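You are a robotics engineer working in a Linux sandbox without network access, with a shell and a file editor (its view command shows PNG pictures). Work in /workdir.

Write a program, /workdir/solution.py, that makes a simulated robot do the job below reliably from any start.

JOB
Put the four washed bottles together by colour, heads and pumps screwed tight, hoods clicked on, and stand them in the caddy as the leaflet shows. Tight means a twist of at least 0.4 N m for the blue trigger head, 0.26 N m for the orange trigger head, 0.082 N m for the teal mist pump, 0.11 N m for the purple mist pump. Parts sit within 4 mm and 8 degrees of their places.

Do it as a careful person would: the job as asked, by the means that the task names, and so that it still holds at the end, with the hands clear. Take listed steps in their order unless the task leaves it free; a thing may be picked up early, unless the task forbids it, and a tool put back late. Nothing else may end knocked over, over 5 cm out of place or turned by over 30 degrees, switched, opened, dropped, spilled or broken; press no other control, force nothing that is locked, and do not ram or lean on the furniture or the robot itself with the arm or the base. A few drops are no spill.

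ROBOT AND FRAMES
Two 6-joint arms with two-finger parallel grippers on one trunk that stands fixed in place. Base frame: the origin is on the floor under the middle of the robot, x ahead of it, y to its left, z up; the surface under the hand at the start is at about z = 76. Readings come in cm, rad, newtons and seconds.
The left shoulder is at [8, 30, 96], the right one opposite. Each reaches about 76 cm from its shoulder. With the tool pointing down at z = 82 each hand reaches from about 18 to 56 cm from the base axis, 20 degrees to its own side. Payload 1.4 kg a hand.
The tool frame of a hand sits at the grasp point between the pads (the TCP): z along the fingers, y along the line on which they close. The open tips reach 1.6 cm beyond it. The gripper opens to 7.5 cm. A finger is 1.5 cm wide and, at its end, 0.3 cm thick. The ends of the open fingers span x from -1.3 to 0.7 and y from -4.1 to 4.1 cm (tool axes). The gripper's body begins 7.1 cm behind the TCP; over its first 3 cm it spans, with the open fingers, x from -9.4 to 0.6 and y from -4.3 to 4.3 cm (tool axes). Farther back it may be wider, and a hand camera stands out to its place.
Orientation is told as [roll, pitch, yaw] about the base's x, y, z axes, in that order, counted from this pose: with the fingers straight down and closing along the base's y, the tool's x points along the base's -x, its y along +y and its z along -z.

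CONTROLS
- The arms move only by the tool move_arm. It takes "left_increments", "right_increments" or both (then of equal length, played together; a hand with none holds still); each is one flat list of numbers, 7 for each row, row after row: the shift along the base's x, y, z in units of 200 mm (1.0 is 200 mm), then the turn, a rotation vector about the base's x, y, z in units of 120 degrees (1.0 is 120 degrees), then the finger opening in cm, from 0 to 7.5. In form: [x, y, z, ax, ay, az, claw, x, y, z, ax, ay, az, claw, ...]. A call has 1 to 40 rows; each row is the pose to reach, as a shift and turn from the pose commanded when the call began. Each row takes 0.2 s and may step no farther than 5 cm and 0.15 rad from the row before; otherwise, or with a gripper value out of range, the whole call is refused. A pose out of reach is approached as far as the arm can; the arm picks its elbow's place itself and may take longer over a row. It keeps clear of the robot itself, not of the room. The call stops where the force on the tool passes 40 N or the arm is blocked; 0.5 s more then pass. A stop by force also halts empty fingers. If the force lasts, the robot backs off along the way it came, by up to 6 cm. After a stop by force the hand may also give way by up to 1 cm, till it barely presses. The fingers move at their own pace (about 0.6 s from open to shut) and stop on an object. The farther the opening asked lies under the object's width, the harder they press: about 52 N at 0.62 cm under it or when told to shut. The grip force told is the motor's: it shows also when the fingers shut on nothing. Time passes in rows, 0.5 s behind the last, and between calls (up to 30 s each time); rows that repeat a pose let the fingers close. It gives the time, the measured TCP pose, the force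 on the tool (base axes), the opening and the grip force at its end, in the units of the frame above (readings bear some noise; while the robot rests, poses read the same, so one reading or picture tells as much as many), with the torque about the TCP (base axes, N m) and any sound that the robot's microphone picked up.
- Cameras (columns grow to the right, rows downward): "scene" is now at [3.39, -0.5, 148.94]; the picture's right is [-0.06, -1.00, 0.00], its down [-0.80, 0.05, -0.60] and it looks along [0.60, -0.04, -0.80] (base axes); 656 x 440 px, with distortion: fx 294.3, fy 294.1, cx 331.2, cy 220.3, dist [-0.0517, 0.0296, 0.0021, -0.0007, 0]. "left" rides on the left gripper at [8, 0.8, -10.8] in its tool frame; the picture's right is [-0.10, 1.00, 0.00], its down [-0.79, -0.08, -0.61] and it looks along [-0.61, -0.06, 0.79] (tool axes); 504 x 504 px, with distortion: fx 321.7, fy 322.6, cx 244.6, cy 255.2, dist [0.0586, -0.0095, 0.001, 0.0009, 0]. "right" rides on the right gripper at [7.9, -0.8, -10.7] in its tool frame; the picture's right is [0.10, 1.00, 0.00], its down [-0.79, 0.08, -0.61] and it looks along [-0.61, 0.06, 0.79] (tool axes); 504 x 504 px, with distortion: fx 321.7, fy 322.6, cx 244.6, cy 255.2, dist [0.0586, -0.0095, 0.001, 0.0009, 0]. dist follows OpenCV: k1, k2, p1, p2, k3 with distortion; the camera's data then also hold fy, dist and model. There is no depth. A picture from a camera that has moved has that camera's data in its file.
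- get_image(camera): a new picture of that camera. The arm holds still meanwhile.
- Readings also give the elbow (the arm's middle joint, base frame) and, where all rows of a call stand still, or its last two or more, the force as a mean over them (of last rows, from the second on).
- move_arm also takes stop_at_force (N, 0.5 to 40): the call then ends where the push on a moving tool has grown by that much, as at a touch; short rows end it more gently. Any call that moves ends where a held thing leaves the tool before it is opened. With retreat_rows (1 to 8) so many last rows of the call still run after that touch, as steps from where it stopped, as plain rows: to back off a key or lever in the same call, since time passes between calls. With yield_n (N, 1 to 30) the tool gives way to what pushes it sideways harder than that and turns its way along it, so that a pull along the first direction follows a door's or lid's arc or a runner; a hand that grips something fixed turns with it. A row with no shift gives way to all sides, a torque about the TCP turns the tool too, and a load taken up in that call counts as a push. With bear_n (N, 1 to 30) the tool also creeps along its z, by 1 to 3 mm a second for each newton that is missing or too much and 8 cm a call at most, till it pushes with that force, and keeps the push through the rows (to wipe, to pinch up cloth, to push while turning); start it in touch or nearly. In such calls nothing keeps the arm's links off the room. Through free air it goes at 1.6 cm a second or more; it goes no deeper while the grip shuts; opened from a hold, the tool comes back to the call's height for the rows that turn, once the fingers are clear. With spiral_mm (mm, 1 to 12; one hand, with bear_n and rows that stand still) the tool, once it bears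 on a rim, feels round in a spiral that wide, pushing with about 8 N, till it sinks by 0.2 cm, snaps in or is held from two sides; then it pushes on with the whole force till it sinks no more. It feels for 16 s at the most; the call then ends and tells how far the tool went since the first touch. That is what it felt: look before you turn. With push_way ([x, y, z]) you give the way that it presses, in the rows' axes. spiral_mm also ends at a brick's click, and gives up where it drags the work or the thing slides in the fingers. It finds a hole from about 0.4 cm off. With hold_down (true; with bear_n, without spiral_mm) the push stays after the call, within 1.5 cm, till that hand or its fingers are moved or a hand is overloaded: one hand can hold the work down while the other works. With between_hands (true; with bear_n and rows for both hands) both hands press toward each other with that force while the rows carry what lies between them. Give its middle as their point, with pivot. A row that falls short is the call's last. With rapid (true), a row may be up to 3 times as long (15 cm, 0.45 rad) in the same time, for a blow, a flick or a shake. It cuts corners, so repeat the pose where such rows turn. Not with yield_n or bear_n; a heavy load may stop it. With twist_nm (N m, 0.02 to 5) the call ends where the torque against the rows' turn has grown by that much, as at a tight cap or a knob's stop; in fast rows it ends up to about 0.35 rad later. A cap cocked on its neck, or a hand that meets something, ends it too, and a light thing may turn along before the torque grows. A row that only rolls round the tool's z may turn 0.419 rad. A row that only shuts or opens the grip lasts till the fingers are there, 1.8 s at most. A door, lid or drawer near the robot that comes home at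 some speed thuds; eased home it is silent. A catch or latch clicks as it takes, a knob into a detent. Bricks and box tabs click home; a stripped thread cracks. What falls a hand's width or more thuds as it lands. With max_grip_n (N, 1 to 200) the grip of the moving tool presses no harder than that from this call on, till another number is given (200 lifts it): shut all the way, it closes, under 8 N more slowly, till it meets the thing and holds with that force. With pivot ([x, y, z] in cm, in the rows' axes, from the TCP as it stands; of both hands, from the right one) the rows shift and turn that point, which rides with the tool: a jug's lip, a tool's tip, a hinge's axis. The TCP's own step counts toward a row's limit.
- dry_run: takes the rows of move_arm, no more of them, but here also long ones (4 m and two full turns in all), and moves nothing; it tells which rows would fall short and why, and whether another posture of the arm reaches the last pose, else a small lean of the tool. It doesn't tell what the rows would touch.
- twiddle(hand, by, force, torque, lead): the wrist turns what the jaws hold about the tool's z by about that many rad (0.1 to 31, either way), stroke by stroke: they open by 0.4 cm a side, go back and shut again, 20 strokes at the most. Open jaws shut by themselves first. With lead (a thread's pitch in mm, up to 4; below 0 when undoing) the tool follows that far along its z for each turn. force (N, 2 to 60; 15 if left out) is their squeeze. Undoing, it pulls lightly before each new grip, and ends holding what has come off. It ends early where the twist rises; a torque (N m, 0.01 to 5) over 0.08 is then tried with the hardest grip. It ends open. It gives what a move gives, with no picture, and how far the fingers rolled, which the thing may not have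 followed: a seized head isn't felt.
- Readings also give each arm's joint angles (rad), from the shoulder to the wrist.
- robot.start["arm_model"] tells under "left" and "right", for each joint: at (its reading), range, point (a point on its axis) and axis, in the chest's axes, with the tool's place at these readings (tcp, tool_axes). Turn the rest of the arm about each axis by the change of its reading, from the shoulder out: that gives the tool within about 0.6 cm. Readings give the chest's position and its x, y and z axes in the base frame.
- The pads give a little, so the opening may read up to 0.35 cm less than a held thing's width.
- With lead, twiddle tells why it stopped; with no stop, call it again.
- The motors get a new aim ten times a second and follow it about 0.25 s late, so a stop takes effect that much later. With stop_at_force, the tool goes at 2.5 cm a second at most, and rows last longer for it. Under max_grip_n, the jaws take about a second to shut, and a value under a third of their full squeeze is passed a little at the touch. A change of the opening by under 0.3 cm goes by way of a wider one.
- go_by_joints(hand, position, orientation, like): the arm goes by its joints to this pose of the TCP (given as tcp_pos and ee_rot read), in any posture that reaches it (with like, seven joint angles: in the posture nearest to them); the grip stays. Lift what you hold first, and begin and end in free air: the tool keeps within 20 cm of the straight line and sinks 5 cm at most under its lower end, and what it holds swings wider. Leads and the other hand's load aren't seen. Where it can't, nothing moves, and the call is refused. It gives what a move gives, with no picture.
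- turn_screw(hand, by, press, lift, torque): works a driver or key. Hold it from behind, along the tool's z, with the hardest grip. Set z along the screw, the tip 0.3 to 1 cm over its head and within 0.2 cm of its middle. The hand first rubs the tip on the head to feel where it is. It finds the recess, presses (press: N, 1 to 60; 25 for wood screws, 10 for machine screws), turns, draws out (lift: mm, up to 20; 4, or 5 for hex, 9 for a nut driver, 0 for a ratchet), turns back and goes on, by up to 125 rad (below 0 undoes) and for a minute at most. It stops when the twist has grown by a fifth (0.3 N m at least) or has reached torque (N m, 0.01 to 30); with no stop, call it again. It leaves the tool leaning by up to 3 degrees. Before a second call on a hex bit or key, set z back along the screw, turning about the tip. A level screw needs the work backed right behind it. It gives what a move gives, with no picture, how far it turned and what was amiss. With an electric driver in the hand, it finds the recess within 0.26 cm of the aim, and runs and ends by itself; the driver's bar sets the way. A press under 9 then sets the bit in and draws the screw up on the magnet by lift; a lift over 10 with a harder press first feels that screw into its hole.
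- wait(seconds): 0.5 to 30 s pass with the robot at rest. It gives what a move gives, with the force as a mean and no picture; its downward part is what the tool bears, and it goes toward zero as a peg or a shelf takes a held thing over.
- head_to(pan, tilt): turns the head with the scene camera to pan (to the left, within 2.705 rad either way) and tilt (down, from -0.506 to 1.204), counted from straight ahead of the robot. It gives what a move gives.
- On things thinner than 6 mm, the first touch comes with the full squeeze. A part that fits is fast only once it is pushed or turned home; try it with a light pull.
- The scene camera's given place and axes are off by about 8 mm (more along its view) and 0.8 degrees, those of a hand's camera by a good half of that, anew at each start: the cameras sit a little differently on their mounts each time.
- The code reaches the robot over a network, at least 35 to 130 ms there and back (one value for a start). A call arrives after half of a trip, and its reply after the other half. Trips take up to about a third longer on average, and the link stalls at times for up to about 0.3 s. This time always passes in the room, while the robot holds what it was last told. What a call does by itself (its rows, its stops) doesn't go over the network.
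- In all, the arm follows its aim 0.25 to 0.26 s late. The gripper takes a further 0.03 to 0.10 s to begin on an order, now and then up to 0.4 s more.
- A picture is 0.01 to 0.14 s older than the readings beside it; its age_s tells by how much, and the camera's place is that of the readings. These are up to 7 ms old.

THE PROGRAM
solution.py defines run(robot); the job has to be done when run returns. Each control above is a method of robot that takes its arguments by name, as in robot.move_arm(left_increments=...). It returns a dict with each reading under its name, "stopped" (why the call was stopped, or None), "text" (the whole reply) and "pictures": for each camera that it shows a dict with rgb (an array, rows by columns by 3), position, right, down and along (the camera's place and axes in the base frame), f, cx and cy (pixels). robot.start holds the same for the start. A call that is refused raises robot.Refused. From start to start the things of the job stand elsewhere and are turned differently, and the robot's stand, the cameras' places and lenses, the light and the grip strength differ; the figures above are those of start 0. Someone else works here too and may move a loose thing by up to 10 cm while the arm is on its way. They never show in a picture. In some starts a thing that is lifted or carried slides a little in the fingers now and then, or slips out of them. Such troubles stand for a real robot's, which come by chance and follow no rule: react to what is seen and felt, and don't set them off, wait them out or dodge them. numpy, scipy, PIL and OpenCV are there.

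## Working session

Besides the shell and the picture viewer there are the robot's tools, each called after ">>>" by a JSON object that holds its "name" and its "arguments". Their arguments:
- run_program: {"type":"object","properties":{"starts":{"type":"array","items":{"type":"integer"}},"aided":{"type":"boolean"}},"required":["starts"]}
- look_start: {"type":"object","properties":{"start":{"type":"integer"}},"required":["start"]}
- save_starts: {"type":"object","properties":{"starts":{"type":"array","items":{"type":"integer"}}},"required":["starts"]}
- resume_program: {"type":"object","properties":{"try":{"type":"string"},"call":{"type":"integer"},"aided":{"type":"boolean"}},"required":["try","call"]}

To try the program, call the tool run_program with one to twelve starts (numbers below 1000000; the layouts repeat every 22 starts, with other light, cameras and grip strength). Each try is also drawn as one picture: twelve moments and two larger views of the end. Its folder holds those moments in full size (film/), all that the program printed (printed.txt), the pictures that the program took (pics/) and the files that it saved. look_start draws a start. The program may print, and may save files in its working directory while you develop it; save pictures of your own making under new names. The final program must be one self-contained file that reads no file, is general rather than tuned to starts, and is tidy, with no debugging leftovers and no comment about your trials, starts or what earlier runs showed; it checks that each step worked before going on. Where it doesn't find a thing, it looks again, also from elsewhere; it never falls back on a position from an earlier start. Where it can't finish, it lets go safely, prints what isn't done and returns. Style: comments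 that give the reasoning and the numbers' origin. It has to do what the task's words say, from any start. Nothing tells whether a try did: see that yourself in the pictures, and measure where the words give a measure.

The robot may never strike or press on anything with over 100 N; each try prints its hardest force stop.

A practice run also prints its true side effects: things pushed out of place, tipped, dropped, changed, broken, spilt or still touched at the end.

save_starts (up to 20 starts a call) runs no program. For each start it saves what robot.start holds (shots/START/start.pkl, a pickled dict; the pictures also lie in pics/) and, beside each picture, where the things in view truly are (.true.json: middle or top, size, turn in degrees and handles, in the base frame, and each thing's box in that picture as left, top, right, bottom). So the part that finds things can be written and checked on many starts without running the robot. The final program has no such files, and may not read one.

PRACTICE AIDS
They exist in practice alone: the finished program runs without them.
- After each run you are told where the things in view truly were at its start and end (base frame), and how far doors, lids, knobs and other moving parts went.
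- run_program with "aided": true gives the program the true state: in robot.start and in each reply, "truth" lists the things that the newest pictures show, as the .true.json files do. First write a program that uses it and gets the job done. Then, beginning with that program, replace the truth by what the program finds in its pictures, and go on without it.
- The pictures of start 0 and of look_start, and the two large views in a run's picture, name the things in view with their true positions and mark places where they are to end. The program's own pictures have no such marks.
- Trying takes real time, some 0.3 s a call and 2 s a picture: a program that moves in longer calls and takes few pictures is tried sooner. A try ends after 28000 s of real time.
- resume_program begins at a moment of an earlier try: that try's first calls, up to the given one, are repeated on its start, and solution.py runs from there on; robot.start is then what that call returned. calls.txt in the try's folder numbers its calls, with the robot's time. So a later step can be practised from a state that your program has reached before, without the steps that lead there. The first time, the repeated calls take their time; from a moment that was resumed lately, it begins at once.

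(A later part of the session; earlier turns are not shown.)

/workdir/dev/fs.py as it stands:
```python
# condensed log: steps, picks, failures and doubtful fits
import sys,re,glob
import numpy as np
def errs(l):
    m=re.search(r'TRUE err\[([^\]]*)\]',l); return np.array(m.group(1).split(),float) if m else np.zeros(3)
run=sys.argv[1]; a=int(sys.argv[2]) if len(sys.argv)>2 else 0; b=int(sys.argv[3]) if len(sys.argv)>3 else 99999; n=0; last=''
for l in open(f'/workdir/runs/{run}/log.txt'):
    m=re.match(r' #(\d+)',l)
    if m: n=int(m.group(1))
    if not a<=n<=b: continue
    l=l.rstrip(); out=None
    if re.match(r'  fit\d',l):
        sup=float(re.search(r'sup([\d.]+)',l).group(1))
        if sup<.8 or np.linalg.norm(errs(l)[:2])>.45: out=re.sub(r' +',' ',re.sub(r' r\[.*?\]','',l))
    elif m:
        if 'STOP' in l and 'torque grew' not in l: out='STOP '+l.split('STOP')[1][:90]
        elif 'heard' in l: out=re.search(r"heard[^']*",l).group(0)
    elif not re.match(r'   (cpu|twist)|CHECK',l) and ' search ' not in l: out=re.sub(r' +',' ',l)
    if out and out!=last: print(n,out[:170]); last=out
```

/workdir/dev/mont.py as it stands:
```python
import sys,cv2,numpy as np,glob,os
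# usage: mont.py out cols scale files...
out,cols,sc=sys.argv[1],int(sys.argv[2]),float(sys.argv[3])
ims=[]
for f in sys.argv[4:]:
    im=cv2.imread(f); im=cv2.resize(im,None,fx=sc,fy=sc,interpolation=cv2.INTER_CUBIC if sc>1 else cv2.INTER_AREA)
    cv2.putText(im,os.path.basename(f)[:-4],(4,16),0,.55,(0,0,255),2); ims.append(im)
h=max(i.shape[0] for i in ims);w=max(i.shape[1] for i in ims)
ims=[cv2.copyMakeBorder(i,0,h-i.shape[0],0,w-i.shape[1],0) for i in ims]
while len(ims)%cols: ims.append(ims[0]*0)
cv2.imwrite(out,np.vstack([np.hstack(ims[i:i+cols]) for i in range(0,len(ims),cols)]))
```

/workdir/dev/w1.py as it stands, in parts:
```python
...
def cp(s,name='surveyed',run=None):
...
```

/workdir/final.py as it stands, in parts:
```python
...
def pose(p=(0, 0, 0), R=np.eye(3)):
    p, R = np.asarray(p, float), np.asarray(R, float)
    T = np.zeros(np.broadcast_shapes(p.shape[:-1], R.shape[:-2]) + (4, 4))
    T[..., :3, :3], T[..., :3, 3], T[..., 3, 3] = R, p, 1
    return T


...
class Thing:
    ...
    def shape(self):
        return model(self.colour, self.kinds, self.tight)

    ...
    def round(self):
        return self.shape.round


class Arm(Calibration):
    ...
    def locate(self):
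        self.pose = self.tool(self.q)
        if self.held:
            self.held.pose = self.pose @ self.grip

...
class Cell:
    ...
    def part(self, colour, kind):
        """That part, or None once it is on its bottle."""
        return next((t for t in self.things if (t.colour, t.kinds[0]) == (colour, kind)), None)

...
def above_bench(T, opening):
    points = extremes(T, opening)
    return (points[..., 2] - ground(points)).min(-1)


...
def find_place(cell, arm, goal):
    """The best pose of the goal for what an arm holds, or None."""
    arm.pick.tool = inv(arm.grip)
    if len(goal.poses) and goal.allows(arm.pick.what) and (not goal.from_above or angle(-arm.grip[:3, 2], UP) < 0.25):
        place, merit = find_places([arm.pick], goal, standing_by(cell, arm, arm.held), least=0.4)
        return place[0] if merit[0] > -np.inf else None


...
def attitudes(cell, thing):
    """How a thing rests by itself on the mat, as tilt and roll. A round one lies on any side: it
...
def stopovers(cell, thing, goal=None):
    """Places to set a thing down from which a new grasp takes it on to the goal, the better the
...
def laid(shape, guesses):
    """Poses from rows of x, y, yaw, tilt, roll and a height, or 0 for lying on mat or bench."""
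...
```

```bash
cd /workdir/dev; cat > t1.py <<'E'
from w1 import *
cell,_=cp(27,'f4','026_start27')
arm=cell.arms['right']; t=cell.part('blue','head')
print(arm.grip, t.pose)
print('roll',np.degrees(np.arctan2(t.pose[2,1],-t.pose[2,0])))
for tilt,roll in attitudes(cell,t):
    T=laid(t.shape,np.array([[0,25,0,tilt*DEG,roll*DEG,0]]))[0]
    tool=T@inv(arm.grip); print(tilt,roll,T[:3,3],tool[:3,3],tool[:3,2],above_bench(tool[None],np.array([2.6])),above_bench(tool[None],np.array([1.0])))
E
python t1.py; cd ..; for s in 22 28 30 34; do echo == $s; python dev/fs.py 026_start$s | grep -v "kit [lr]\|base n\|twist" | grep -B7 FAILED | cut -c1-190; done | head -150
```

```text
[[-0.19 -0.74  0.64  2.51]
 [ 0.97 -0.25 -0.    0.03]
 [ 0.16  0.62  0.77  4.09]
 [ 0.    0.    0.    1.  ]] [[-0.13 -0.17  0.98  5.2 ]
 [-0.38  0.92  0.11 33.5 ]
 [-0.92 -0.36 -0.18 81.89]
 [ 0.    0.    0.    1.  ]]
roll -21.33137087863554
102 -90 [ 0.   25.   78.53] [-4.51 25.23 80.17] [ 0.62 -0.16 -0.77] [1.17] [1.17]
102 90 [ 0.   25.   78.47] [-4.78 24.77 78.81] [0.88 0.16 0.45] [-11.98] [-11.98]
== 22
678  fit157 orange head n284 sup0.78 d[-0.09 -0.04 -0.01] -> [ -0.31 -29.88 78.72] ax[ 0.62 -0.75 -0.22] TRUE err[-0.31 -0.09 0.16] tilt102
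678  fit158 orange head n279 sup0.81 d[-0.19 -0.17 0.04] -> [ -0.4 -30.01 78.77] ax[ 0.62 -0.75 -0.22] TRUE err[-0.4 -0.22 0.22] tilt102
688  PICK orange body left body m6.2 op+1.4 z5.4 | tilt55 az-36 p[-0.2 36.8 82. ] lw0.65 -> tilt56 az-73 p[-14.1 -31.2 82. ] lw0.34
732  orange head MISSING
732  fit166 orange head n356 sup0.11 d[ 0.25 -0.16 0.05] -> [-6.76 18.44 80.71] ax[-0.91 -0.37 -0.16] TRUE err[ 6.97 4.15 -2.3 ] tilt168
732  fit167 orange head n362 sup0.19 d[-0.62 -0.49 -0.06] -> [-7.65 18.14 80.62] ax[-0.91 -0.38 -0.17] TRUE err[ 6.07 3.84 -2.38] tilt168
732  fit168 orange head n296 sup0.32 d[-0.46 -2.01 -0.03] -> [-7.5 16.71 80.53] ax[-0.9 -0.42 -0.12] TRUE err[ 6.23 2.47 -2.54] tilt168
732  FAILED the orange head is not where it was
== 28
17  PICK teal pump right collar m18.4 op+1.4 z1.9 | tilt1 az176 p[ -3.9 -20. 86.3] lw0.31 -> tilt0 az94 p[-15.9 12.6 86.8] lw0.18
44  SEAT [0. 0. 0.] [-0.1 0.13 8.03]
44  STEP screw the teal pump on
51  hanging, standing [np.float64(1.0), np.float64(0.6461538461538465)]
51  STEP tighten the teal pump
75  STEP put the teal hood on
85  PICK teal hood right hood m20.8 op+0.6 z2.8 | tilt2 az5 p[-10. -20. 79.5] lw0.24 -> tilt0 az-129 p[-12.3 -10.4 88.6] lw0.47
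91  FAILED the teal hood lies otherwise than it seemed
92  STEP put the teal hood on
92  PICK teal hood right hood m18.5 op+0.9 z1.9 | tilt36 az63 p[-10. -20.1 78.5] lw0.42 -> tilt37 az-63 p[-12.3 -10.4 87.8] lw0.60
111  FAILED the teal hood does not show in the fingers
--
715  STEP screw the orange head on
715  PICK orange head left shroud m6.4 op+2.2 z4.0 | tilt1 az103 p[-12.5 34.4 91.6] lw0.45
726  fit183 orange head n178 sup0.78 d[-0.05 0.04 0.01] -> [-12.48 34.47 87.84] ax[-0.01 0. 1. ] TRUE err[0.02 0.01 0.28] tilt0
732  hanging, standing [np.float64(0.9411764705882354), np.float64(0.4877789585547291)]
732  STEP tighten the orange head
774  STEP stand the orange bottle in the caddy
785  PICK orange bottle right collar m9.1 op+1.4 z10.8 | tilt27 az53 p[-11.6 24.6 87.6] lw0.34 -> tilt27 az78 p[ -0.1 -10.5 88.2] lw0.56
796  FAILED the fingers missed the orange bottle
== 30
534  fit122 blue bottle n337 sup0.89 d[-0.01 0. 0. ] -> [-0.26 10.22 81.59] ax[-0. -0. 1.] TRUE err[12.52 30.81 2.27] tilt0
538  fit123 blue bottle n542 sup0.80 d[-0.01 -0.03 -0.17] -> [-0.3 9.99 81.42] ax[-0. 0.02 1. ] TRUE err[12.5 30.74 2.1 ] tilt0
541 STOP  stopped in row 3 (right hand): the force on the tool changed by as much as was asked; the
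543  SPIRAL [ 0.06 10.73 79.59]
545  fit124 blue bottle n322 sup0.85 d[-0. -0.02 0.15] -> [ 0.13 10.64 79.86] ax[-0.01 -0.02 1. ] TRUE err[12.86 31.1 0.53] tilt0
545  fit125 blue bottle n318 sup0.89 d[-0. -0.02 0.15] -> [ 0.13 10.64 79.86] ax[-0.01 -0.02 1. ] TRUE err[12.85 31.1 0.53] tilt0
546  fit126 blue bottle n234 sup0.92 d[ 0.01 -0.22 -0.11] -> [ 0.07 10.36 79.75] ax[-0. -0.02 1. ] TRUE err[12.85 30.87 0.43] tilt0
546  FAILED the blue bottle does not go into its hole
== 34
43  PICK teal pump right collar m19.7 op+2.2 z1.7 | tilt1 az89 p[ -4. -20. 86.3] lw0.25 -> tilt0 az108 p[-13.2 -26. 86.4] lw0.61
77  SEAT [0. 0. 0.] [-0.02 -0.02 8.08]
77  STEP screw the teal pump on
85  hanging, standing [np.float64(1.0), np.float64(0.583565459610028)]
85  STEP tighten the teal pump
115  STEP put the teal hood on
127  PICK teal hood right hood m17.2 op+0.6 z1.8 | tilt33 az-40 p[ -7.7 -19. 78.5] lw0.36 -> tilt34 az85 p[-13. -25. 87.6] lw0.46
141  FAILED the teal hood does not show in the fingers
142  STEP put the teal hood on
144  FAILED the teal hood does not show in the fingers
--
427  fit95 purple bottle n124 sup0.97 d[-0.02 0. 0. ] -> [ 0.09 -2.73 81.67] ax[ 0. -0. 1.] TRUE err[12.9 20.96 2.2 ] tilt1
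427  fit96 purple bottle n124 sup0.97 d[ 0.02 -0.08 -0.06] -> [ 0.11 -2.8 81.61] ax[ 0. -0.01 1. ] TRUE err[12.92 20.88 2.14] tilt1
433  fit97 purple bottle n102 sup0.98 d[-0.15 0.14 0.05] -> [-0.18 -2.6 77.5 ] ax[0.01 0. 1. ] TRUE err[12.66 21.12 -1.98] tilt1
433  fit98 purple bottle n102 sup0.98 d[-0.03 0.02 0.02] -> [-0.21 -2.55 77.52] ax[ 0.01 -0. 1. ] TRUE err[12.63 21.15 -1.95] tilt1
436  fit99 purple bottle n135 sup0.92 d[ 0.2 -0.18 0.08] -> [ 0.05 -2.72 77.48] ax[-0. -0. 1.] TRUE err[12.84 20.97 -2. ] tilt1
436  STEP screw the blue head on
442  OUTLOOK 10.814568092563427 inf 11
442  FAILED neither a grasp nor a push frees the blue head
--
486  fit110 blue head n279 sup0.89 d[-0.06 -0.01 0.05] -> [-8.41 20.88 81.92] ax[-0.77 0.61 -0.21] TRUE err[ 22.78 76.77 -22.09] tilt113
500  fit111 blue head n292 sup0.93 d[-0.2 -0.15 0.07] -> [-8.15 21.01 78.65] ax[-0.7 0.68 -0.21] TRUE err[ 22.96 76.71 -25.33] tilt113
500  PICK blue body left body m6.7 op+1.4 z5.3 | tilt53 az-75 p[-13. -32.3 81.9] lw0.32 -> tilt53 az68 p[-12.8 33.9 81.9] lw0.56
526  PICK blue head left collar m15.5 op+0.9 z0.5 | tilt41 az-43 p[-8.6 21.4 79. ] lw0.83 -> tilt62 az87 p[-12.4 33.9 88. ] lw0.36
545  fit124 blue head n878 sup0.58 d[-0.04 -0.07 -0.2 ] -> [-12.63 34.3 98.75] ax[-0.01 0.01 1. ] TRUE err[-0.06 -0.14 -0.22] tilt2
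545  fit125 blue head n875 sup0.59 d[-0.04 -0.08 -0.2 ] -> [-12.62 34.28 98.74] ax[-0.01 0.01 1. ] TRUE err[-0.05 -0.16 -0.23] tilt2
545  fit126 blue head n874 sup0.60 d[-0.03 -0.08 -0.21] -> [-12.62 34.28 98.74] ax[-0.01 0.01 1. ] TRUE err[-0.04 -0.16 -0.24] tilt2
545  FAILED the blue head does not show in the fingers
--
672  PICK blue bottle left body m10.9 op+0.9 z5.5 | tilt52 az84 p[-12.1 23.6 82.2] lw0.58 -> tilt52 az-89 p[-0. 10.5 82.9] lw0.48
690  fit153 blue bottle n635 sup0.75 d[-0. 0.07 -0.07] -> [ 0.01 10.39 81.75] ax[-0. -0.01 1. ] TRUE err[ 11.81 -13.58 2.52] tilt0
690  fit154 blue bottle n639 sup0.72 d[ 0. 0.05 -0.06] -> [ 0.02 10.35 81.76] ax[-0. -0.01 1. ] TRUE err[ 11.82 -13.61 2.54] tilt0
690  fit155 blue bottle n639 sup0.73 d[ 0.01 0.01 -0.04] -> [ 0.04 10.28 81.78] ax[-0. -0.01 1. ] TRUE err[ 11.83 -13.65 2.55] tilt0
692  fit156 blue bottle n983 sup0.61 d[ 0.03 -0.04 -0.05] -> [ 0.05 10.24 81.68] ax[-0. -0.01 1. ] TRUE err[ 11.82 -13.69 2.45] tilt0
692  fit157 blue bottle n981 sup0.62 d[ 0.03 -0.05 -0.05] -> [ 0.05 10.22 81.68] ax[-0. -0. 1.] TRUE err[ 11.82 -13.7 2.45] tilt0
692  fit158 blue bottle n981 sup0.62 d[ 0.03 -0.04 -0.06] -> [ 0.05 10.24 81.68] ax[-0. -0.01 1. ] TRUE err[ 11.82 -13.69 2.45] tilt0
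692  FAILED the blue bottle does not show in the fingers
--
964  fit222 blue bottle n270 sup0.79 d[-0.02 0.07 0.08] -> [-0.24 9.81 77.7 ] ax[0.02 0.17 0.98] TRUE err[10.88 2.54 -3.61] tilt49
964  fit223 blue bottle n268 sup0.79 d[-0.02 0.08 0.08] -> [-0.24 9.81 77.7 ] ax[0.02 0.17 0.98] TRUE err[10.88 2.54 -3.61] tilt49
965  fit224 blue bottle n504 sup0.73 d[0.01 0. 0.1 ] -> [-0.22 9.82 77.8 ] ax[0.02 0.17 0.98] TRUE err[10.89 2.54 -3.52] tilt49
965  fit225 blue bottle n502 sup0.73 d[0.01 0. 0.1 ] -> [-0.22 9.81 77.8 ] ax[0.02 0.17 0.98] TRUE err[10.89 2.54 -3.52] tilt49
968  fit226 blue bottle n400 sup0.43 d[ 0.12 -0.31 0.19] -> [-0.05 9.54 77.98] ax[0.01 0.17 0.99] TRUE err[11.02 2.24 -3.33] tilt49
968  fit227 blue bottle n491 sup0.33 d[ 0.29 -0.13 0.08] -> [-0.28 9.52 77.92] ax[0.06 0.2 0.98] TRUE err[11.09 2.37 -3.43] tilt49
968  fit228 blue bottle n451 sup0.46 d[ 0.2 -0.82 0.01] -> [-0.37 8.87 77.85] ax[0.06 0.19 0.98] TRUE err[11.01 1.69 -3.49] tilt49
968  FAILED the blue bottle is not where it was
```

```bash
cd /workdir; cat src/d_view.py; cd dev; cat > t1.py <<'E'
from w1 import *
cell,_=cp(27,'f4','026_start27')
arm=cell.arms['right']; t=cell.part('blue','head'); b=cell.part('blue','body')
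t.missing=False; arm.held=t; arm.locate()
class Pk: pass
p=arm.pick=Pk(); p.arm=arm; p.what='tube'; p.opening=2.6; p.width=.4
g=stopovers(cell,t); print(len(g.poses), np.unique(g.poses[:,2,:].round(2),axis=0))
print(find_place(cell,arm,g))
E
python t1.py
```

```text
# ---------------------------------------------------------------------------------------------
# Pictures, and fitting a shape's outline to them
# ---------------------------------------------------------------------------------------------

def camera_pose(picture):
    u, _, v = np.linalg.svd(np.c_[picture['right'], picture['down'], picture['along']])
    return pose(picture['position'], u @ v)


def sample(image, uv):
    """Bilinear values of an image at a 2-D array of pixel places."""
    return cv2.remap(image, uv.astype(np.float32), None, cv2.INTER_LINEAR, borderMode=cv2.BORDER_REPLICATE)


def lookup(image, uv):
    """Nearest values of an image at any array of pixel places; the border counts for all beyond."""
    u = np.clip(uv[..., 0] + 0.5, 0, image.shape[1] - 1).astype(np.int32)
    v = np.clip(uv[..., 1] + 0.5, 0, image.shape[0] - 1).astype(np.int32)
    return image[v, u]


def chroma(rgb):
    """Red against green, blue against both, and brightness; as logarithms, so shade hardly tells."""
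    r, g, b = np.moveaxis(np.log(rgb + 12), -1, 0)
    return np.stack([r - g, b - (r + g) / 2, (r + g + b) / 3], -1)


def ramp(x, low, high):
    return np.clip((x - low) / (high - low), 0, 1)


# The mat is the reference against each camera's colour cast; white lies this far from it. Round
# white, each colour has its hue and the saturation at which it parts from tray, rack and mat.
WHITE = np.float32([-0.12, 0.19, 0])
PALE = ('white', 'tube', 'grey', 'tray')
HUES = {'teal': (158, 0.2), 'blue': (113, 0.28), 'purple': (66, 0.18), 'orange': (-50, 0.45)}


class View:
    """An undistorted picture with its camera's pose."""

    def __init__(self, picture, camera):
        self.pose, self.f = camera, picture['f']
        self.centre = np.array([picture['cx'], picture['cy']])
        lens = np.array([[self.f, 0, picture['cx']], [0, picture['fy'], picture['cy']], [0, 0, 1]])
        ideal = lens.copy()
        ideal[1, 1] = self.f
        self.size = np.array(picture['rgb'].shape[1::-1])
        maps = cv2.initUndistortRectifyMap(lens, np.array(picture['dist'], float), None, ideal,
                                           tuple(self.size), cv2.CV_32FC1)
        self.rgb = cv2.remap(np.float32(picture['rgb']), *maps, cv2.INTER_LINEAR, borderMode=cv2.BORDER_REPLICATE)
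        # Logarithms make an edge equally strong in light and in shade. Colour counts more than
        # brightness, since shadows change only the latter.
        r, g, b = cv2.split(np.log(cv2.GaussianBlur(self.rgb, (0, 0), 0.7) + 30))
        self.tones = cv2.merge([(r + g + b) / 3, 1.3 * (r - g), 1.3 * (b - (r + g) / 2)])
        # A patch of pure black is no part of the room, and its border is no edge.
        self.lit = cv2.erode(np.uint8(cv2.blur(self.rgb.max(2), (9, 9)) > 2.5), np.ones((21, 21))) > 0
        self.robot, self.cache = [], {}  # robot: (shape, pose in the camera's frame) of what it saw of itself

    def project(self, points):
        local = carry(inv(self.pose), points)
        depth = np.maximum(local[..., 2], 1e-3)
        return local[..., :2] / depth[..., None] * self.f + self.centre, depth

    def rays(self, uv):
        return np.c_[(uv - self.centre) / self.f, np.ones(len(uv))] @ self.pose[:3, :3].T

    def shows(self, points, blockers, border=4):
        """Which points lie in the picture with nothing in front of them."""
        uv, depth = self.project(points)
        seen = (depth > 2) & (uv > border).all(1) & (uv < self.size - border).all(1) & lookup(self.lit, uv)
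        eye = self.pose[:3, 3]
        for shape, T, grow in blockers + [(s, self.pose @ T, grow) for s, T, grow in self.robot]:
            i = np.flatnonzero(seen)
            seen[i] = shape.entry(T, eye, points[i] - eye, grow) > 1
        return seen

    def find_mat(self, blockers, otherwise):
        """The mat's chroma in this picture, if enough of it shows."""
        points = box(np.arange(-16, 13, 1.5), np.arange(-37, 38, 1.5), [MAT_TOP])
        points = points[self.shows(points, blockers)]
        self.mat = np.median(chroma(lookup(self.rgb, self.project(points)[0])), 0) if len(points) > 60 else otherwise
        return self.mat

    @cached_property
    def tints(self):
        return np.float32(chroma(cv2.GaussianBlur(self.rgb, (0, 0), 0.8)) - self.mat - WHITE)

    def paint(self, colour):
        """How surely each pixel has that colour, from 0 to 1."""
        if colour not in self.cache:
            (x, y, light), (hue, least) = cv2.split(self.tints), HUES[colour]
            self.cache[colour] = (ramp(abs(wrap(np.arctan2(y, x) - hue * DEG)), 30 * DEG, 17 * DEG)
                                  * ramp(np.hypot(x, y), least - 0.06, least + 0.06) * ramp(light, -1.7, -1.4))
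        return self.cache[colour]

    def edge_field(self, blur):
        """Thinned edges as complex numbers of twice their normal's angle, blurred. Matched with an
        outline's direction it is about 1 on an edge and averages out in print and other clutter."""
        if 'edges' not in self.cache:
            gx, gy = (cv2.Sobel(self.tones, cv2.CV_32F, *d, scale=1 / 8) for d in ((1, 0), (0, 1)))
            field = np.dstack([(gx * gx - gy * gy).sum(2), 2 * (gx * gy).sum(2)])
            power = cv2.magnitude(field[..., 0], field[..., 1]) + 1e-9
            strength = np.sqrt(power)
            ridge = np.clip((strength - 0.75 * cv2.blur(strength, (7, 7))) / (strength + 0.02), 0, 1)
            self.cache['edges'] = field * (ridge / power)[..., None]
        if blur not in self.cache:
            field = cv2.GaussianBlur(self.cache['edges'], (0, 0), blur) * (1.6 * blur)
            field /= np.maximum(1, cv2.magnitude(field[..., 0], field[..., 1]))[..., None]
            field[[0, -1]] = field[:, [0, -1]] = 0
            self.cache[blur] = field[..., 0] + 1j * field[..., 1]
        return self.cache[blur]


class Trace:
    """The visible outline of some shapes in one view, and how it moves when they take a step."""

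    def __init__(self, view, parts, pivot, blockers, pixels):
        self.view, eye, found = view, view.pose[:3, 3], []
        for shape, T in parts:
            points, along, out, paints = shape.outline(at(inv(T), eye), pixels / view.f)
            found.append((carry(T, points), along @ T[:3, :3].T, out @ T[:3, :3].T, paints))
        points, along, out, paints = map(np.concatenate, zip(*found))
        seen = view.shows(points, [(s, T, -0.03) for s, T in parts] + blockers)
        self.share = seen.mean() if len(seen) else 0
        self.points, self.along, out, self.paints = points[seen], along[seen], out[seen], paints[seen]
        self.uv, depth = view.project(self.points)
        R = view.pose[:3, :3].T
        lens = (view.f * R[:2] - (self.uv - view.centre)[:, :, None] * R[2]) / depth[:, None, None]
        self.motion = np.concatenate([lens, np.cross((self.points - pivot)[:, None], lens)], 2)
        normal = unit((lens @ self.along[..., None])[:, ::-1, 0] * [1, -1])
        self.normal = normal * np.where(np.sum(normal * (lens @ out[..., None])[..., 0], 1) < 0, -1, 1)[:, None]
        self.slope = (self.normal[:, None] @ self.motion)[:, 0]

    def firm(self, shapes):
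        """Which points have unlike paints on their two sides, so that an edge has to show there."""
        found, rays = self.paints != 'crease', self.view.rays(self.uv + 3 * self.normal)
        for shape, T in shapes:
            eye = at(inv(T), self.view.pose[:3, 3])
            for solid in shape.solids:
                i = np.flatnonzero(found & np.isin(self.paints, PALE if solid.paint in PALE else solid.paint))
                if len(i):
                    found[i] = solid.entry(eye, rays[i] @ T[:3, :3], 0) == np.inf
        return found

    def match(self, steps, blur):
        """Summed edge support for each of many trial steps."""
        uv = self.uv + (steps @ self.motion.reshape(-1, 6).T).reshape(len(steps), -1, 2)
        way = (self.normal[:, 0] - 1j * self.normal[:, 1]).astype(np.complex64) ** 2
        return (lookup(self.view.edge_field(blur), uv) @ way).real

    def profiles(self, reach):
        """Edge likelihood along each point's normal, in half pixels."""
        offsets = np.arange(-reach - 0.5, reach + 0.6, 0.5)
        uv = self.uv[:, None] + offsets[:, None] * self.normal[:, None]
        aside = 1.2 * self.normal[:, None, ::-1] * [1, -1]
        tones = sum(sample(self.view.tones, uv + k * aside) for k in (-1, 0, 1)) / 3
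        change = norm(tones[:, 2:] - tones[:, :-2], axis=2)
        crest = (change / cv2.dilate(change, np.ones((1, 9))).clip(1e-6)) ** 4
        return offsets[1:-1], crest * change ** 2 / (change ** 2 + 0.03 ** 2)


class Fit:
    """Moves parts (shapes with poses) as one body till their outline lies on the views' edges.

    cover is the covariance of the first guess, as a step about pivot. A wide one starts with a
    random search on blurred edges; the last stages settle to a fraction of a pixel. The results
    are move (the rigid correction), weight (its inverse covariance from the pictures alone),
    count (outline points in view) and support (the share of them that found an edge, of those
    where one has to show).
    """

    def __init__(self, views, parts, pivot, cover, blockers=(), pixels=5):
        self.views, self.parts, self.pivot, self.pixels = views, parts, pivot, pixels
        self.blockers, self.prior = list(blockers), np.linalg.inv(cover)
        self.move, self.weight, self.count, self.support = np.eye(4), np.zeros((6, 6)), 0, 0.0
        if self.trace():
            self.search(cover)
        for widths in ((3, 2, 1.5), (1.5, 1, 0.8, 0.8)):
            if self.trace():
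                self.settle(widths)
        if self.count > 10:
            shapes = [(s, self.move @ T) for s, T in parts] + [b[:2] for b in self.blockers] + [(TRAY_RIM, TRAY_POSE)]
            firm = np.concatenate([t.firm(shapes) for t in self.traces])
            self.support = np.average(self.found, weights=0.1 + firm)

    def trace(self):
        self.step = step_between(np.eye(4), self.move, self.pivot)
        self.here = at(self.move, self.pivot)
        parts = [(shape, self.move @ T) for shape, T in self.parts]
        self.traces = [Trace(v, parts, self.here, self.blockers, self.pixels) for v in self.views]
        self.traces = [t for t in self.traces if len(t.uv) > 5]
        self.count = sum(len(t.uv) for t in self.traces)
        return self.count > 10

    def search(self, cover):
        slope = np.vstack([t.slope for t in self.traces])
        mean = np.zeros(6)
        for _ in range(8):
            pixels = np.sqrt(np.mean(np.sum(slope @ cover * slope, 1)))
            if pixels < 1.3:
                break
            blur = 8 if pixels > 16 else 4 if pixels > 6 else 2
            steps = mean + RNG.normal(size=(400, 6)) @ np.linalg.cholesky(cover).T
            steps[0] = mean
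            # Neighbouring points err together, so the whole outline counts as 150 witnesses at most.
            score = sum(t.match(steps, blur) for t in self.traces) * min(1, 150 / self.count)
            best = steps[np.argsort(0.5 * np.sum(steps @ self.prior * steps, 1) - score)[:20]]
            mean, cover = (best[0] + best[:8].mean(0)) / 2, 0.6 * np.cov(best.T) + 0.15 * cover
        self.move = nudged(self.move, mean, self.here)

    def settle(self, widths):
        offsets, likely = zip(*(t.profiles(2.5 * widths[0] + 1) for t in self.traces))
        offsets, likely = offsets[0], np.vstack(likely)
        slope, step = np.vstack([t.slope for t in self.traces]), np.zeros(6)
        for width in np.repeat(widths, 2):
            pull = likely * np.exp(-0.5 * ((offsets - (slope @ step)[:, None]) / width) ** 2)
            total = pull.sum(1) + 1e-9
            trust = (total / (total + 0.6)) ** 2 * min(1, 150 / self.count) / width ** 2
            self.weight = slope.T * trust @ slope
            step = np.linalg.solve(self.weight + self.prior,
                                   slope.T @ (trust * (pull @ offsets) / total) - self.prior @ self.step)
        self.found = total > 0.7
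        self.move = nudged(self.move, step, self.here)
93 [[-0.   -0.98 -0.21 78.53]
 [-0.    0.98 -0.21 78.47]]
None
```

```bash
cd /workdir; python dev/fs.py 026_start34 134 146 | cut -c1-170;  python dev/fs.py 026_start34 541 546 | cut -c1-170; python dev/fs.py 026_start34 686 693 | cut -c1-170; python dev/fs.py 026_start28 104 112 | cut -c1-170
```

```text
139  kit r n360 sup0.85 [ 0.02 -0. 0.09 0.07 -0.19 -0.06] doubt [0.07 0.09 0.1 0.17 0.19 0.14]
141  kit r n316 sup0.89 [-0.04 -0.06 -0.03 -0.1 0.09 -0.04] doubt [0.06 0.07 0.09 0.17 0.21 0.15]
141  FAILED the teal hood does not show in the fingers
142  STEP put the teal hood on
144  kit r n311 sup0.90 [-0.06 -0.11 -0.02 -0.14 0.09 -0.1 ] doubt [0.04 0.04 0.05 0.1 0.12 0.07]
144  FAILED the teal hood does not show in the fingers
542  kit l n268 sup0.92 [ 0.01 0.01 0.09 -0.4 -0.05 0.19] doubt [0.06 0.1 0.1 0.21 0.22 0.16]
545  kit r n57 sup0.96 [-0. 0.02 0.22 0.24 -0.15 0.05] doubt [0.15 0.09 0.2 0.21 0.18 0.19]
545  base n156 sup0.93 [-0.01 0.05 0.18 -0. 0. -0. ]
545  base n108 sup0.88 [-0.03 0.13 -0.13 -0. 0. 0. ]
545  fit124 blue head n878 sup0.58 d[-0.04 -0.07 -0.2 ] -> [-12.63 34.3 98.75] ax[-0.01 0.01 1. ] TRUE err[-0.06 -0.14 -0.22] tilt2
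545  fit125 blue head n875 sup0.59 d[-0.04 -0.08 -0.2 ] -> [-12.62 34.28 98.74] ax[-0.01 0.01 1. ] TRUE err[-0.05 -0.16 -0.23] tilt2
545  fit126 blue head n874 sup0.60 d[-0.03 -0.08 -0.21] -> [-12.62 34.28 98.74] ax[-0.01 0.01 1. ] TRUE err[-0.04 -0.16 -0.24] tilt2
545  FAILED the blue head does not show in the fingers
687  kit l n27 sup0.96 [-0.02 0.01 -0. 0.05 0.1 -0.04] doubt [0.07 0.08 0.07 0.14 0.22 0.14]
690  kit l n66 sup0.86 [-0.03 0.06 -0.02 -0.06 0.07 0.03] doubt [0.08 0.11 0.12 0.14 0.25 0.16]
690  fit153 blue bottle n635 sup0.75 d[-0. 0.07 -0.07] -> [ 0.01 10.39 81.75] ax[-0. -0.01 1. ] TRUE err[ 11.81 -13.58 2.52] tilt0
690  fit154 blue bottle n639 sup0.72 d[ 0. 0.05 -0.06] -> [ 0.02 10.35 81.76] ax[-0. -0.01 1. ] TRUE err[ 11.82 -13.61 2.54] tilt0
690  fit155 blue bottle n639 sup0.73 d[ 0.01 0.01 -0.04] -> [ 0.04 10.28 81.78] ax[-0. -0.01 1. ] TRUE err[ 11.83 -13.65 2.55] tilt0
690  base n87 sup1.00 [ 0.04 0.02 0.22 -0. 0. 0. ]
692  kit r n192 sup0.73 [ 0.08 0.03 0.1 0.2 -0.12 -0.18] doubt [0.11 0.12 0.17 0.18 0.2 0.19]
692  base n78 sup1.00 [ 0.04 0.02 0.22 -0. 0. 0. ]
692  base n99 sup0.93 [-0.1 -0.09 0.09 0. -0. -0.01]
692  fit156 blue bottle n983 sup0.61 d[ 0.03 -0.04 -0.05] -> [ 0.05 10.24 81.68] ax[-0. -0.01 1. ] TRUE err[ 11.82 -13.69 2.45] tilt0
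692  fit157 blue bottle n981 sup0.62 d[ 0.03 -0.05 -0.05] -> [ 0.05 10.22 81.68] ax[-0. -0. 1.] TRUE err[ 11.82 -13.7 2.45] tilt0
692  fit158 blue bottle n981 sup0.62 d[ 0.03 -0.04 -0.06] -> [ 0.05 10.24 81.68] ax[-0. -0.01 1. ] TRUE err[ 11.82 -13.69 2.45] tilt0
692  FAILED the blue bottle does not show in the fingers
108  kit r n338 sup0.92 [ 0.04 -0.07 0.01 -0.1 -0.11 -0.03] doubt [0.08 0.08 0.08 0.13 0.22 0.15]
111  kit r n437 sup0.88 [-0.02 -0.11 -0.02 -0.27 0.16 0.03] doubt [0.08 0.11 0.09 0.2 0.25 0.18]
111  FAILED the teal hood does not show in the fingers
```

```bash
cd /workdir; grep -n "#14[0-4] " runs/026_start34/log.txt | cut -c1-150; ls runs/026_start34/pics | grep png | sed -n 45,62p | tr '\n' ' '; python - <<'E'
import cv2,numpy as np
ims=[cv2.imread(f'/workdir/runs/026_start34/fits/{k}.jpg') for k in (124,156,222)]
w=max(i.shape[1] for i in ims)
cv2.imwrite('/workdir/v/a.png',np.vstack([cv2.copyMakeBorder(i,0,0,0,w-i.shape[1],0) for i in ims]))
E
```

```text
240: #140 t287.1  r n15 p[40.68, -19.05, 90.83] F[1.2, 2.5, 0.9] T[-0.01, 0.05, 0.0] o2.09/49.8   
241: #141 pic right
246: #142 t289.2  r n2 p[40.56, -19.22, 90.71] F[1.3, 1.5, -0.1] T[0.0, -0.02, -0.01] o2.09/50.2 {'stop_at_force': 25}  
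250: #143 t290.4  r n2 p[40.76, -19.18, 90.77] F[-0.5, -0.4, -0.1] T[0.03, 0.03, 0.01] o2.09/50.1   
251: #144 pic right
1054_left.png 1057_right.png 1060_left.png 1063_right.png 1065_right.png 108_right.png 110_left.png 141_right.png 152_right.png 155_right.png 158_right.png 165_right.png 167_right.png 171_right.png 174_right.png 186_right.png 189_right.png 191_right.png 
```

View /workdir/v/a.png

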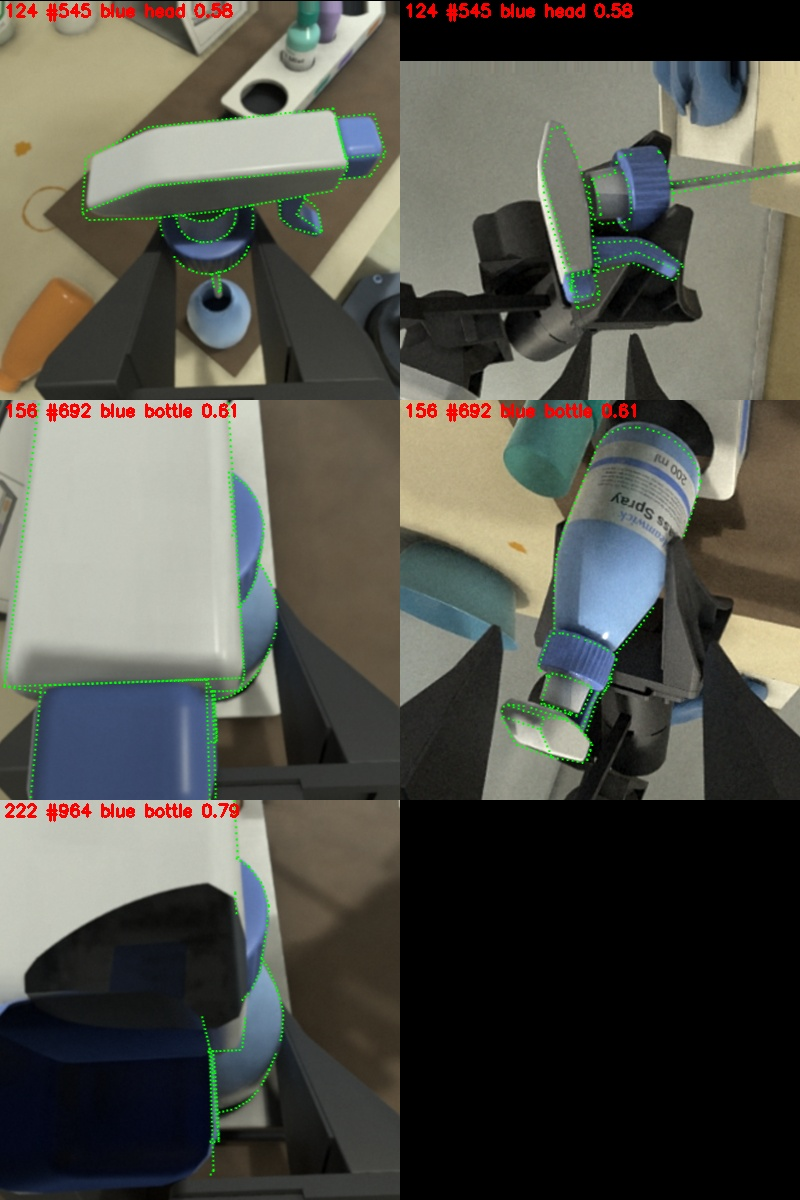

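```bash
cd /workdir; sed -n '/#12[7-9] /,/#16[0-9] /p' runs/026_start34/log.txt | cut -c1-200 | grep -v "kit [lr]" | head -60; python dev/mont.py v/a.png 3 0.9 runs/026_start34/pics/{152,155,158,165,167,171}_right.png
```

```text
 #127 pic right
  fit23 teal bottle n178 sup1.00 d[ 0.15 -0.13  0.11] r[-0.1  0.1  0. ] -> [-13.06 -25.05  76.71] ax[0. 0. 1.] TRUE err[-0.05 -0.04  0.13] tilt0
   PICK teal hood right hood m17.2 op+0.6 z1.8 | tilt33 az-40 p[ -7.7 -19.   78.5] lw0.36 -> tilt34 az85 p[-13.  -25.   87.6] lw0.46
 #128 t271.9  r n25 p[41.44, -9.37, 91.27] F[0.2, 1.0, 0.7] T[0.02, 0.03, -0.01] o4.51/0.0   
 #129 t272.9  r n1 p[41.54, -9.4, 91.3] F[-1.3, -1.7, 0.7] T[0.04, -0.02, -0.02] o2.81/0.0 {'max_grip_n': 200}  
 #130 pic right
  fit24 teal hood n42 sup1.00 d[-0.02 -0.06  0.01] r[-0.4 -0.1  0. ] -> [ -7.73 -19.03  76.61] ax[-0.    0.01  1.  ] TRUE err[-0.03 -0.02 -0.02] tilt0
 #131 t274.8  r n4 p[44.18, -11.05, 82.43] F[0.0, 0.3, 0.5] T[0.04, 0.05, -0.01] o2.81/0.1   
 #132 pic right
  fit25 teal hood n59 sup0.98 d[0.01 0.02 0.03] r[-0.7 -0.7 -0. ] -> [ -7.7  -19.02  76.63] ax[-0.01  0.01  1.  ] TRUE err[-0.02 -0.01 -0.  ] tilt0
 #133 t276.1  r n2 p[44.37, -11.87, 81.41] F[0.8, 1.1, -0.4] T[-0.02, 0.02, 0.0] o2.81/0.0   
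 #134 t277.2  r n2 p[45.0, -12.19, 80.63] F[0.0, 1.8, -1.1] T[0.01, 0.01, -0.04] o2.81/0.1   
 #135 t278.8  r n3 p[45.89, -13.05, 78.76] F[-3.5, -0.8, 3.4] T[0.02, 0.03, 0.05] o2.78/0.0 {'stop_at_force': 20}  
 #136 t279.8  r n2 p[46.1, -13.13, 78.76] F[-1.4, 2.6, 3.4] T[0.07, 0.03, 0.01] o2.78/0.0   
 #137 t280.9  r n1 p[46.18, -13.15, 78.79] F[-0.9, 1.0, 3.5] T[-0.04, 0.09, -0.03] o2.11/49.8 {'max_grip_n': 200}  
 #138 t282.7  r n4 p[46.14, -13.32, 81.56] F[0.9, 0.7, -1.5] T[0.0, -0.03, 0.03] o2.11/49.6 {'stop_at_force': 25}  
 #139 pic right
  fit26 teal hood n40 sup1.00 d[ 0.03 -0.07  0.1 ] r[0.3 0.2 0. ] -> [ -7.63 -19.22  79.38] ax[-0.01  0.01  1.  ] TRUE err[-0.04 -0.11 -0.05] tilt1
 #140 t287.1  r n15 p[40.68, -19.05, 90.83] F[1.2, 2.5, 0.9] T[-0.01, 0.05, 0.0] o2.09/49.8   
 #141 pic right
  fit27 teal hood n41 sup1.00 d[-0.01 -0.01 -0.05] r[-0.1 -0.1 -0. ] -> [-13.09 -24.82  89.1 ] ax[ 0.   -0.01  1.  ] TRUE err[ 0.01 -0.13 -0.03] tilt2
   FAILED the teal hood does not show in the fingers
CHECKPOINT f1 call 141
 #142 t289.2  r n2 p[40.56, -19.22, 90.71] F[1.3, 1.5, -0.1] T[0.0, -0.02, -0.01] o2.09/50.2 {'stop_at_force': 25}  
   STEP put the teal hood on
   cpu 40
CHECKPOINT s5 call 142
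 #143 t290.4  r n2 p[40.76, -19.18, 90.77] F[-0.5, -0.4, -0.1] T[0.03, 0.03, 0.01] o2.09/50.1   
 #144 pic right
  fit28 teal hood n39 sup1.00 d[-0.   -0.   -0.06] r[-0.2 -0.1  0. ] -> [-13.01 -24.9   89.03] ax[0. 0. 1.] TRUE err[-0.   -0.09 -0.11] tilt2
   FAILED the teal hood does not show in the fingers
CHECKPOINT f2 call 144
 #145 t292.4  r n2 p[40.77, -19.22, 90.7] F[0.4, 1.1, 1.0] T[0.0, 0.02, 0.01] o2.09/50.0 {'stop_at_force': 25}  
 #146 t295.7  r n12 p[43.85, 4.72, 82.66] F[-2.2, -5.0, 1.9] T[-0.03, -0.04, 0.0] o2.09/50.1   
 #147 pic right
  fit29 teal hood n41 sup1.00 d[ 0.01 -0.02 -0.08] r[-0. -0.  0.] -> [-9.45 -1.62 80.08] ax[-0.01  0.01  1.  ] TRUE err[ 0.04 -0.11 -0.16] tilt1
 #148 t297.0  r n2 p[43.75, 5.25, 82.25] F[-2.0, -5.6, 0.8] T[-0.02, -0.01, 0.0] o2.09/50.0   
 #149 t298.0  r n2 p[43.8, 5.31, 82.22] F[3.2, 4.5, -0.7] T[-0.05, 0.02, -0.02] o2.09/50.0   
 #150 t299.1  r n2 p[43.64, 5.18, 81.93] F[2.3, 2.2, 0.1] T[-0.05, 0.01, 0.04] o2.09/50.0   
 #151 t300.1  r n2 p[43.62, 5.27, 81.96] F[-1.9, -3.6, 0.4] T[0.02, -0.01, 0.02] o2.09/49.6   
 #152 t301.6  r n3 p[43.7, 5.31, 79.97] F[1.6, 1.5, -0.4] T[-0.02, 0.01, -0.02] o2.09/50.0 {'stop_at_force': 20}  
 #153 t302.7  r n2 p[43.72, 5.27, 79.72] F[-1.1, 0.0, 0.4] T[-0.02, -0.01, 0.0] o2.09/51.0   
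 #154 t303.7  r n2 p[43.68, 5.35, 79.2] F[-1.8, -1.6, 1.2] T[0.01, 0.04, 0.02] o2.09/49.4 {'stop_at_force': 20}  
 #155 t305.2  r n4 p[43.76, 5.3, 79.02] F[-2.4, -3.2, 5.4] T[0.02, 0.08, 0.04] o2.09/49.9 {'bear_n': 3, 'push_way': [0, 0, -1]}  
 #156 t306.2  r n1 p[43.73, 5.17, 79.03] F[-2.2, -2.8, 5.3] T[-0.05, 0.06, 0.03] o2.78/0.1 {'max_grip_n': 200}  
 #157 t307.9  r n5 p[41.27, 6.46, 82.01] F[2.1, 1.4, -1.0] T[0.02, -0.01, 0.03] o2.78/0.0   
 #158 pic right
  fit30 teal hood n59 sup0.94 d[-0.01  0.18  0.03] r[-0.3 -0.2  0. ] -> [-9.57 -0.93 76.63] ax[-0.    0.01  1.  ] TRUE err[-0.07 -0.02 -0.  ] tilt0
   STEP put the teal hood on
   cpu 42
CHECKPOINT s6 call 158
   PICK teal hood right hood m22.2 op+2.2 z1.9 | tilt0 az-56 p[-9.6 -0.9 78.6] lw0.37 -> tilt0 az-56 p[-13.  -25.   87.7] lw0.60
 #159 t313.2  r n7 p[44.0, 5.36, 87.94] F[0.7, 0.5, -2.3] T[-0.01, 0.0, 0.0] o2.78/0.0   
 #160 t314.6  r n1 p[44.1, 5.46, 88.37] F[-2.6, -3.9, -0.4] T[0.02, -0.04, -0.05] o4.39/0.0 {'max_grip_n': 200}  
```

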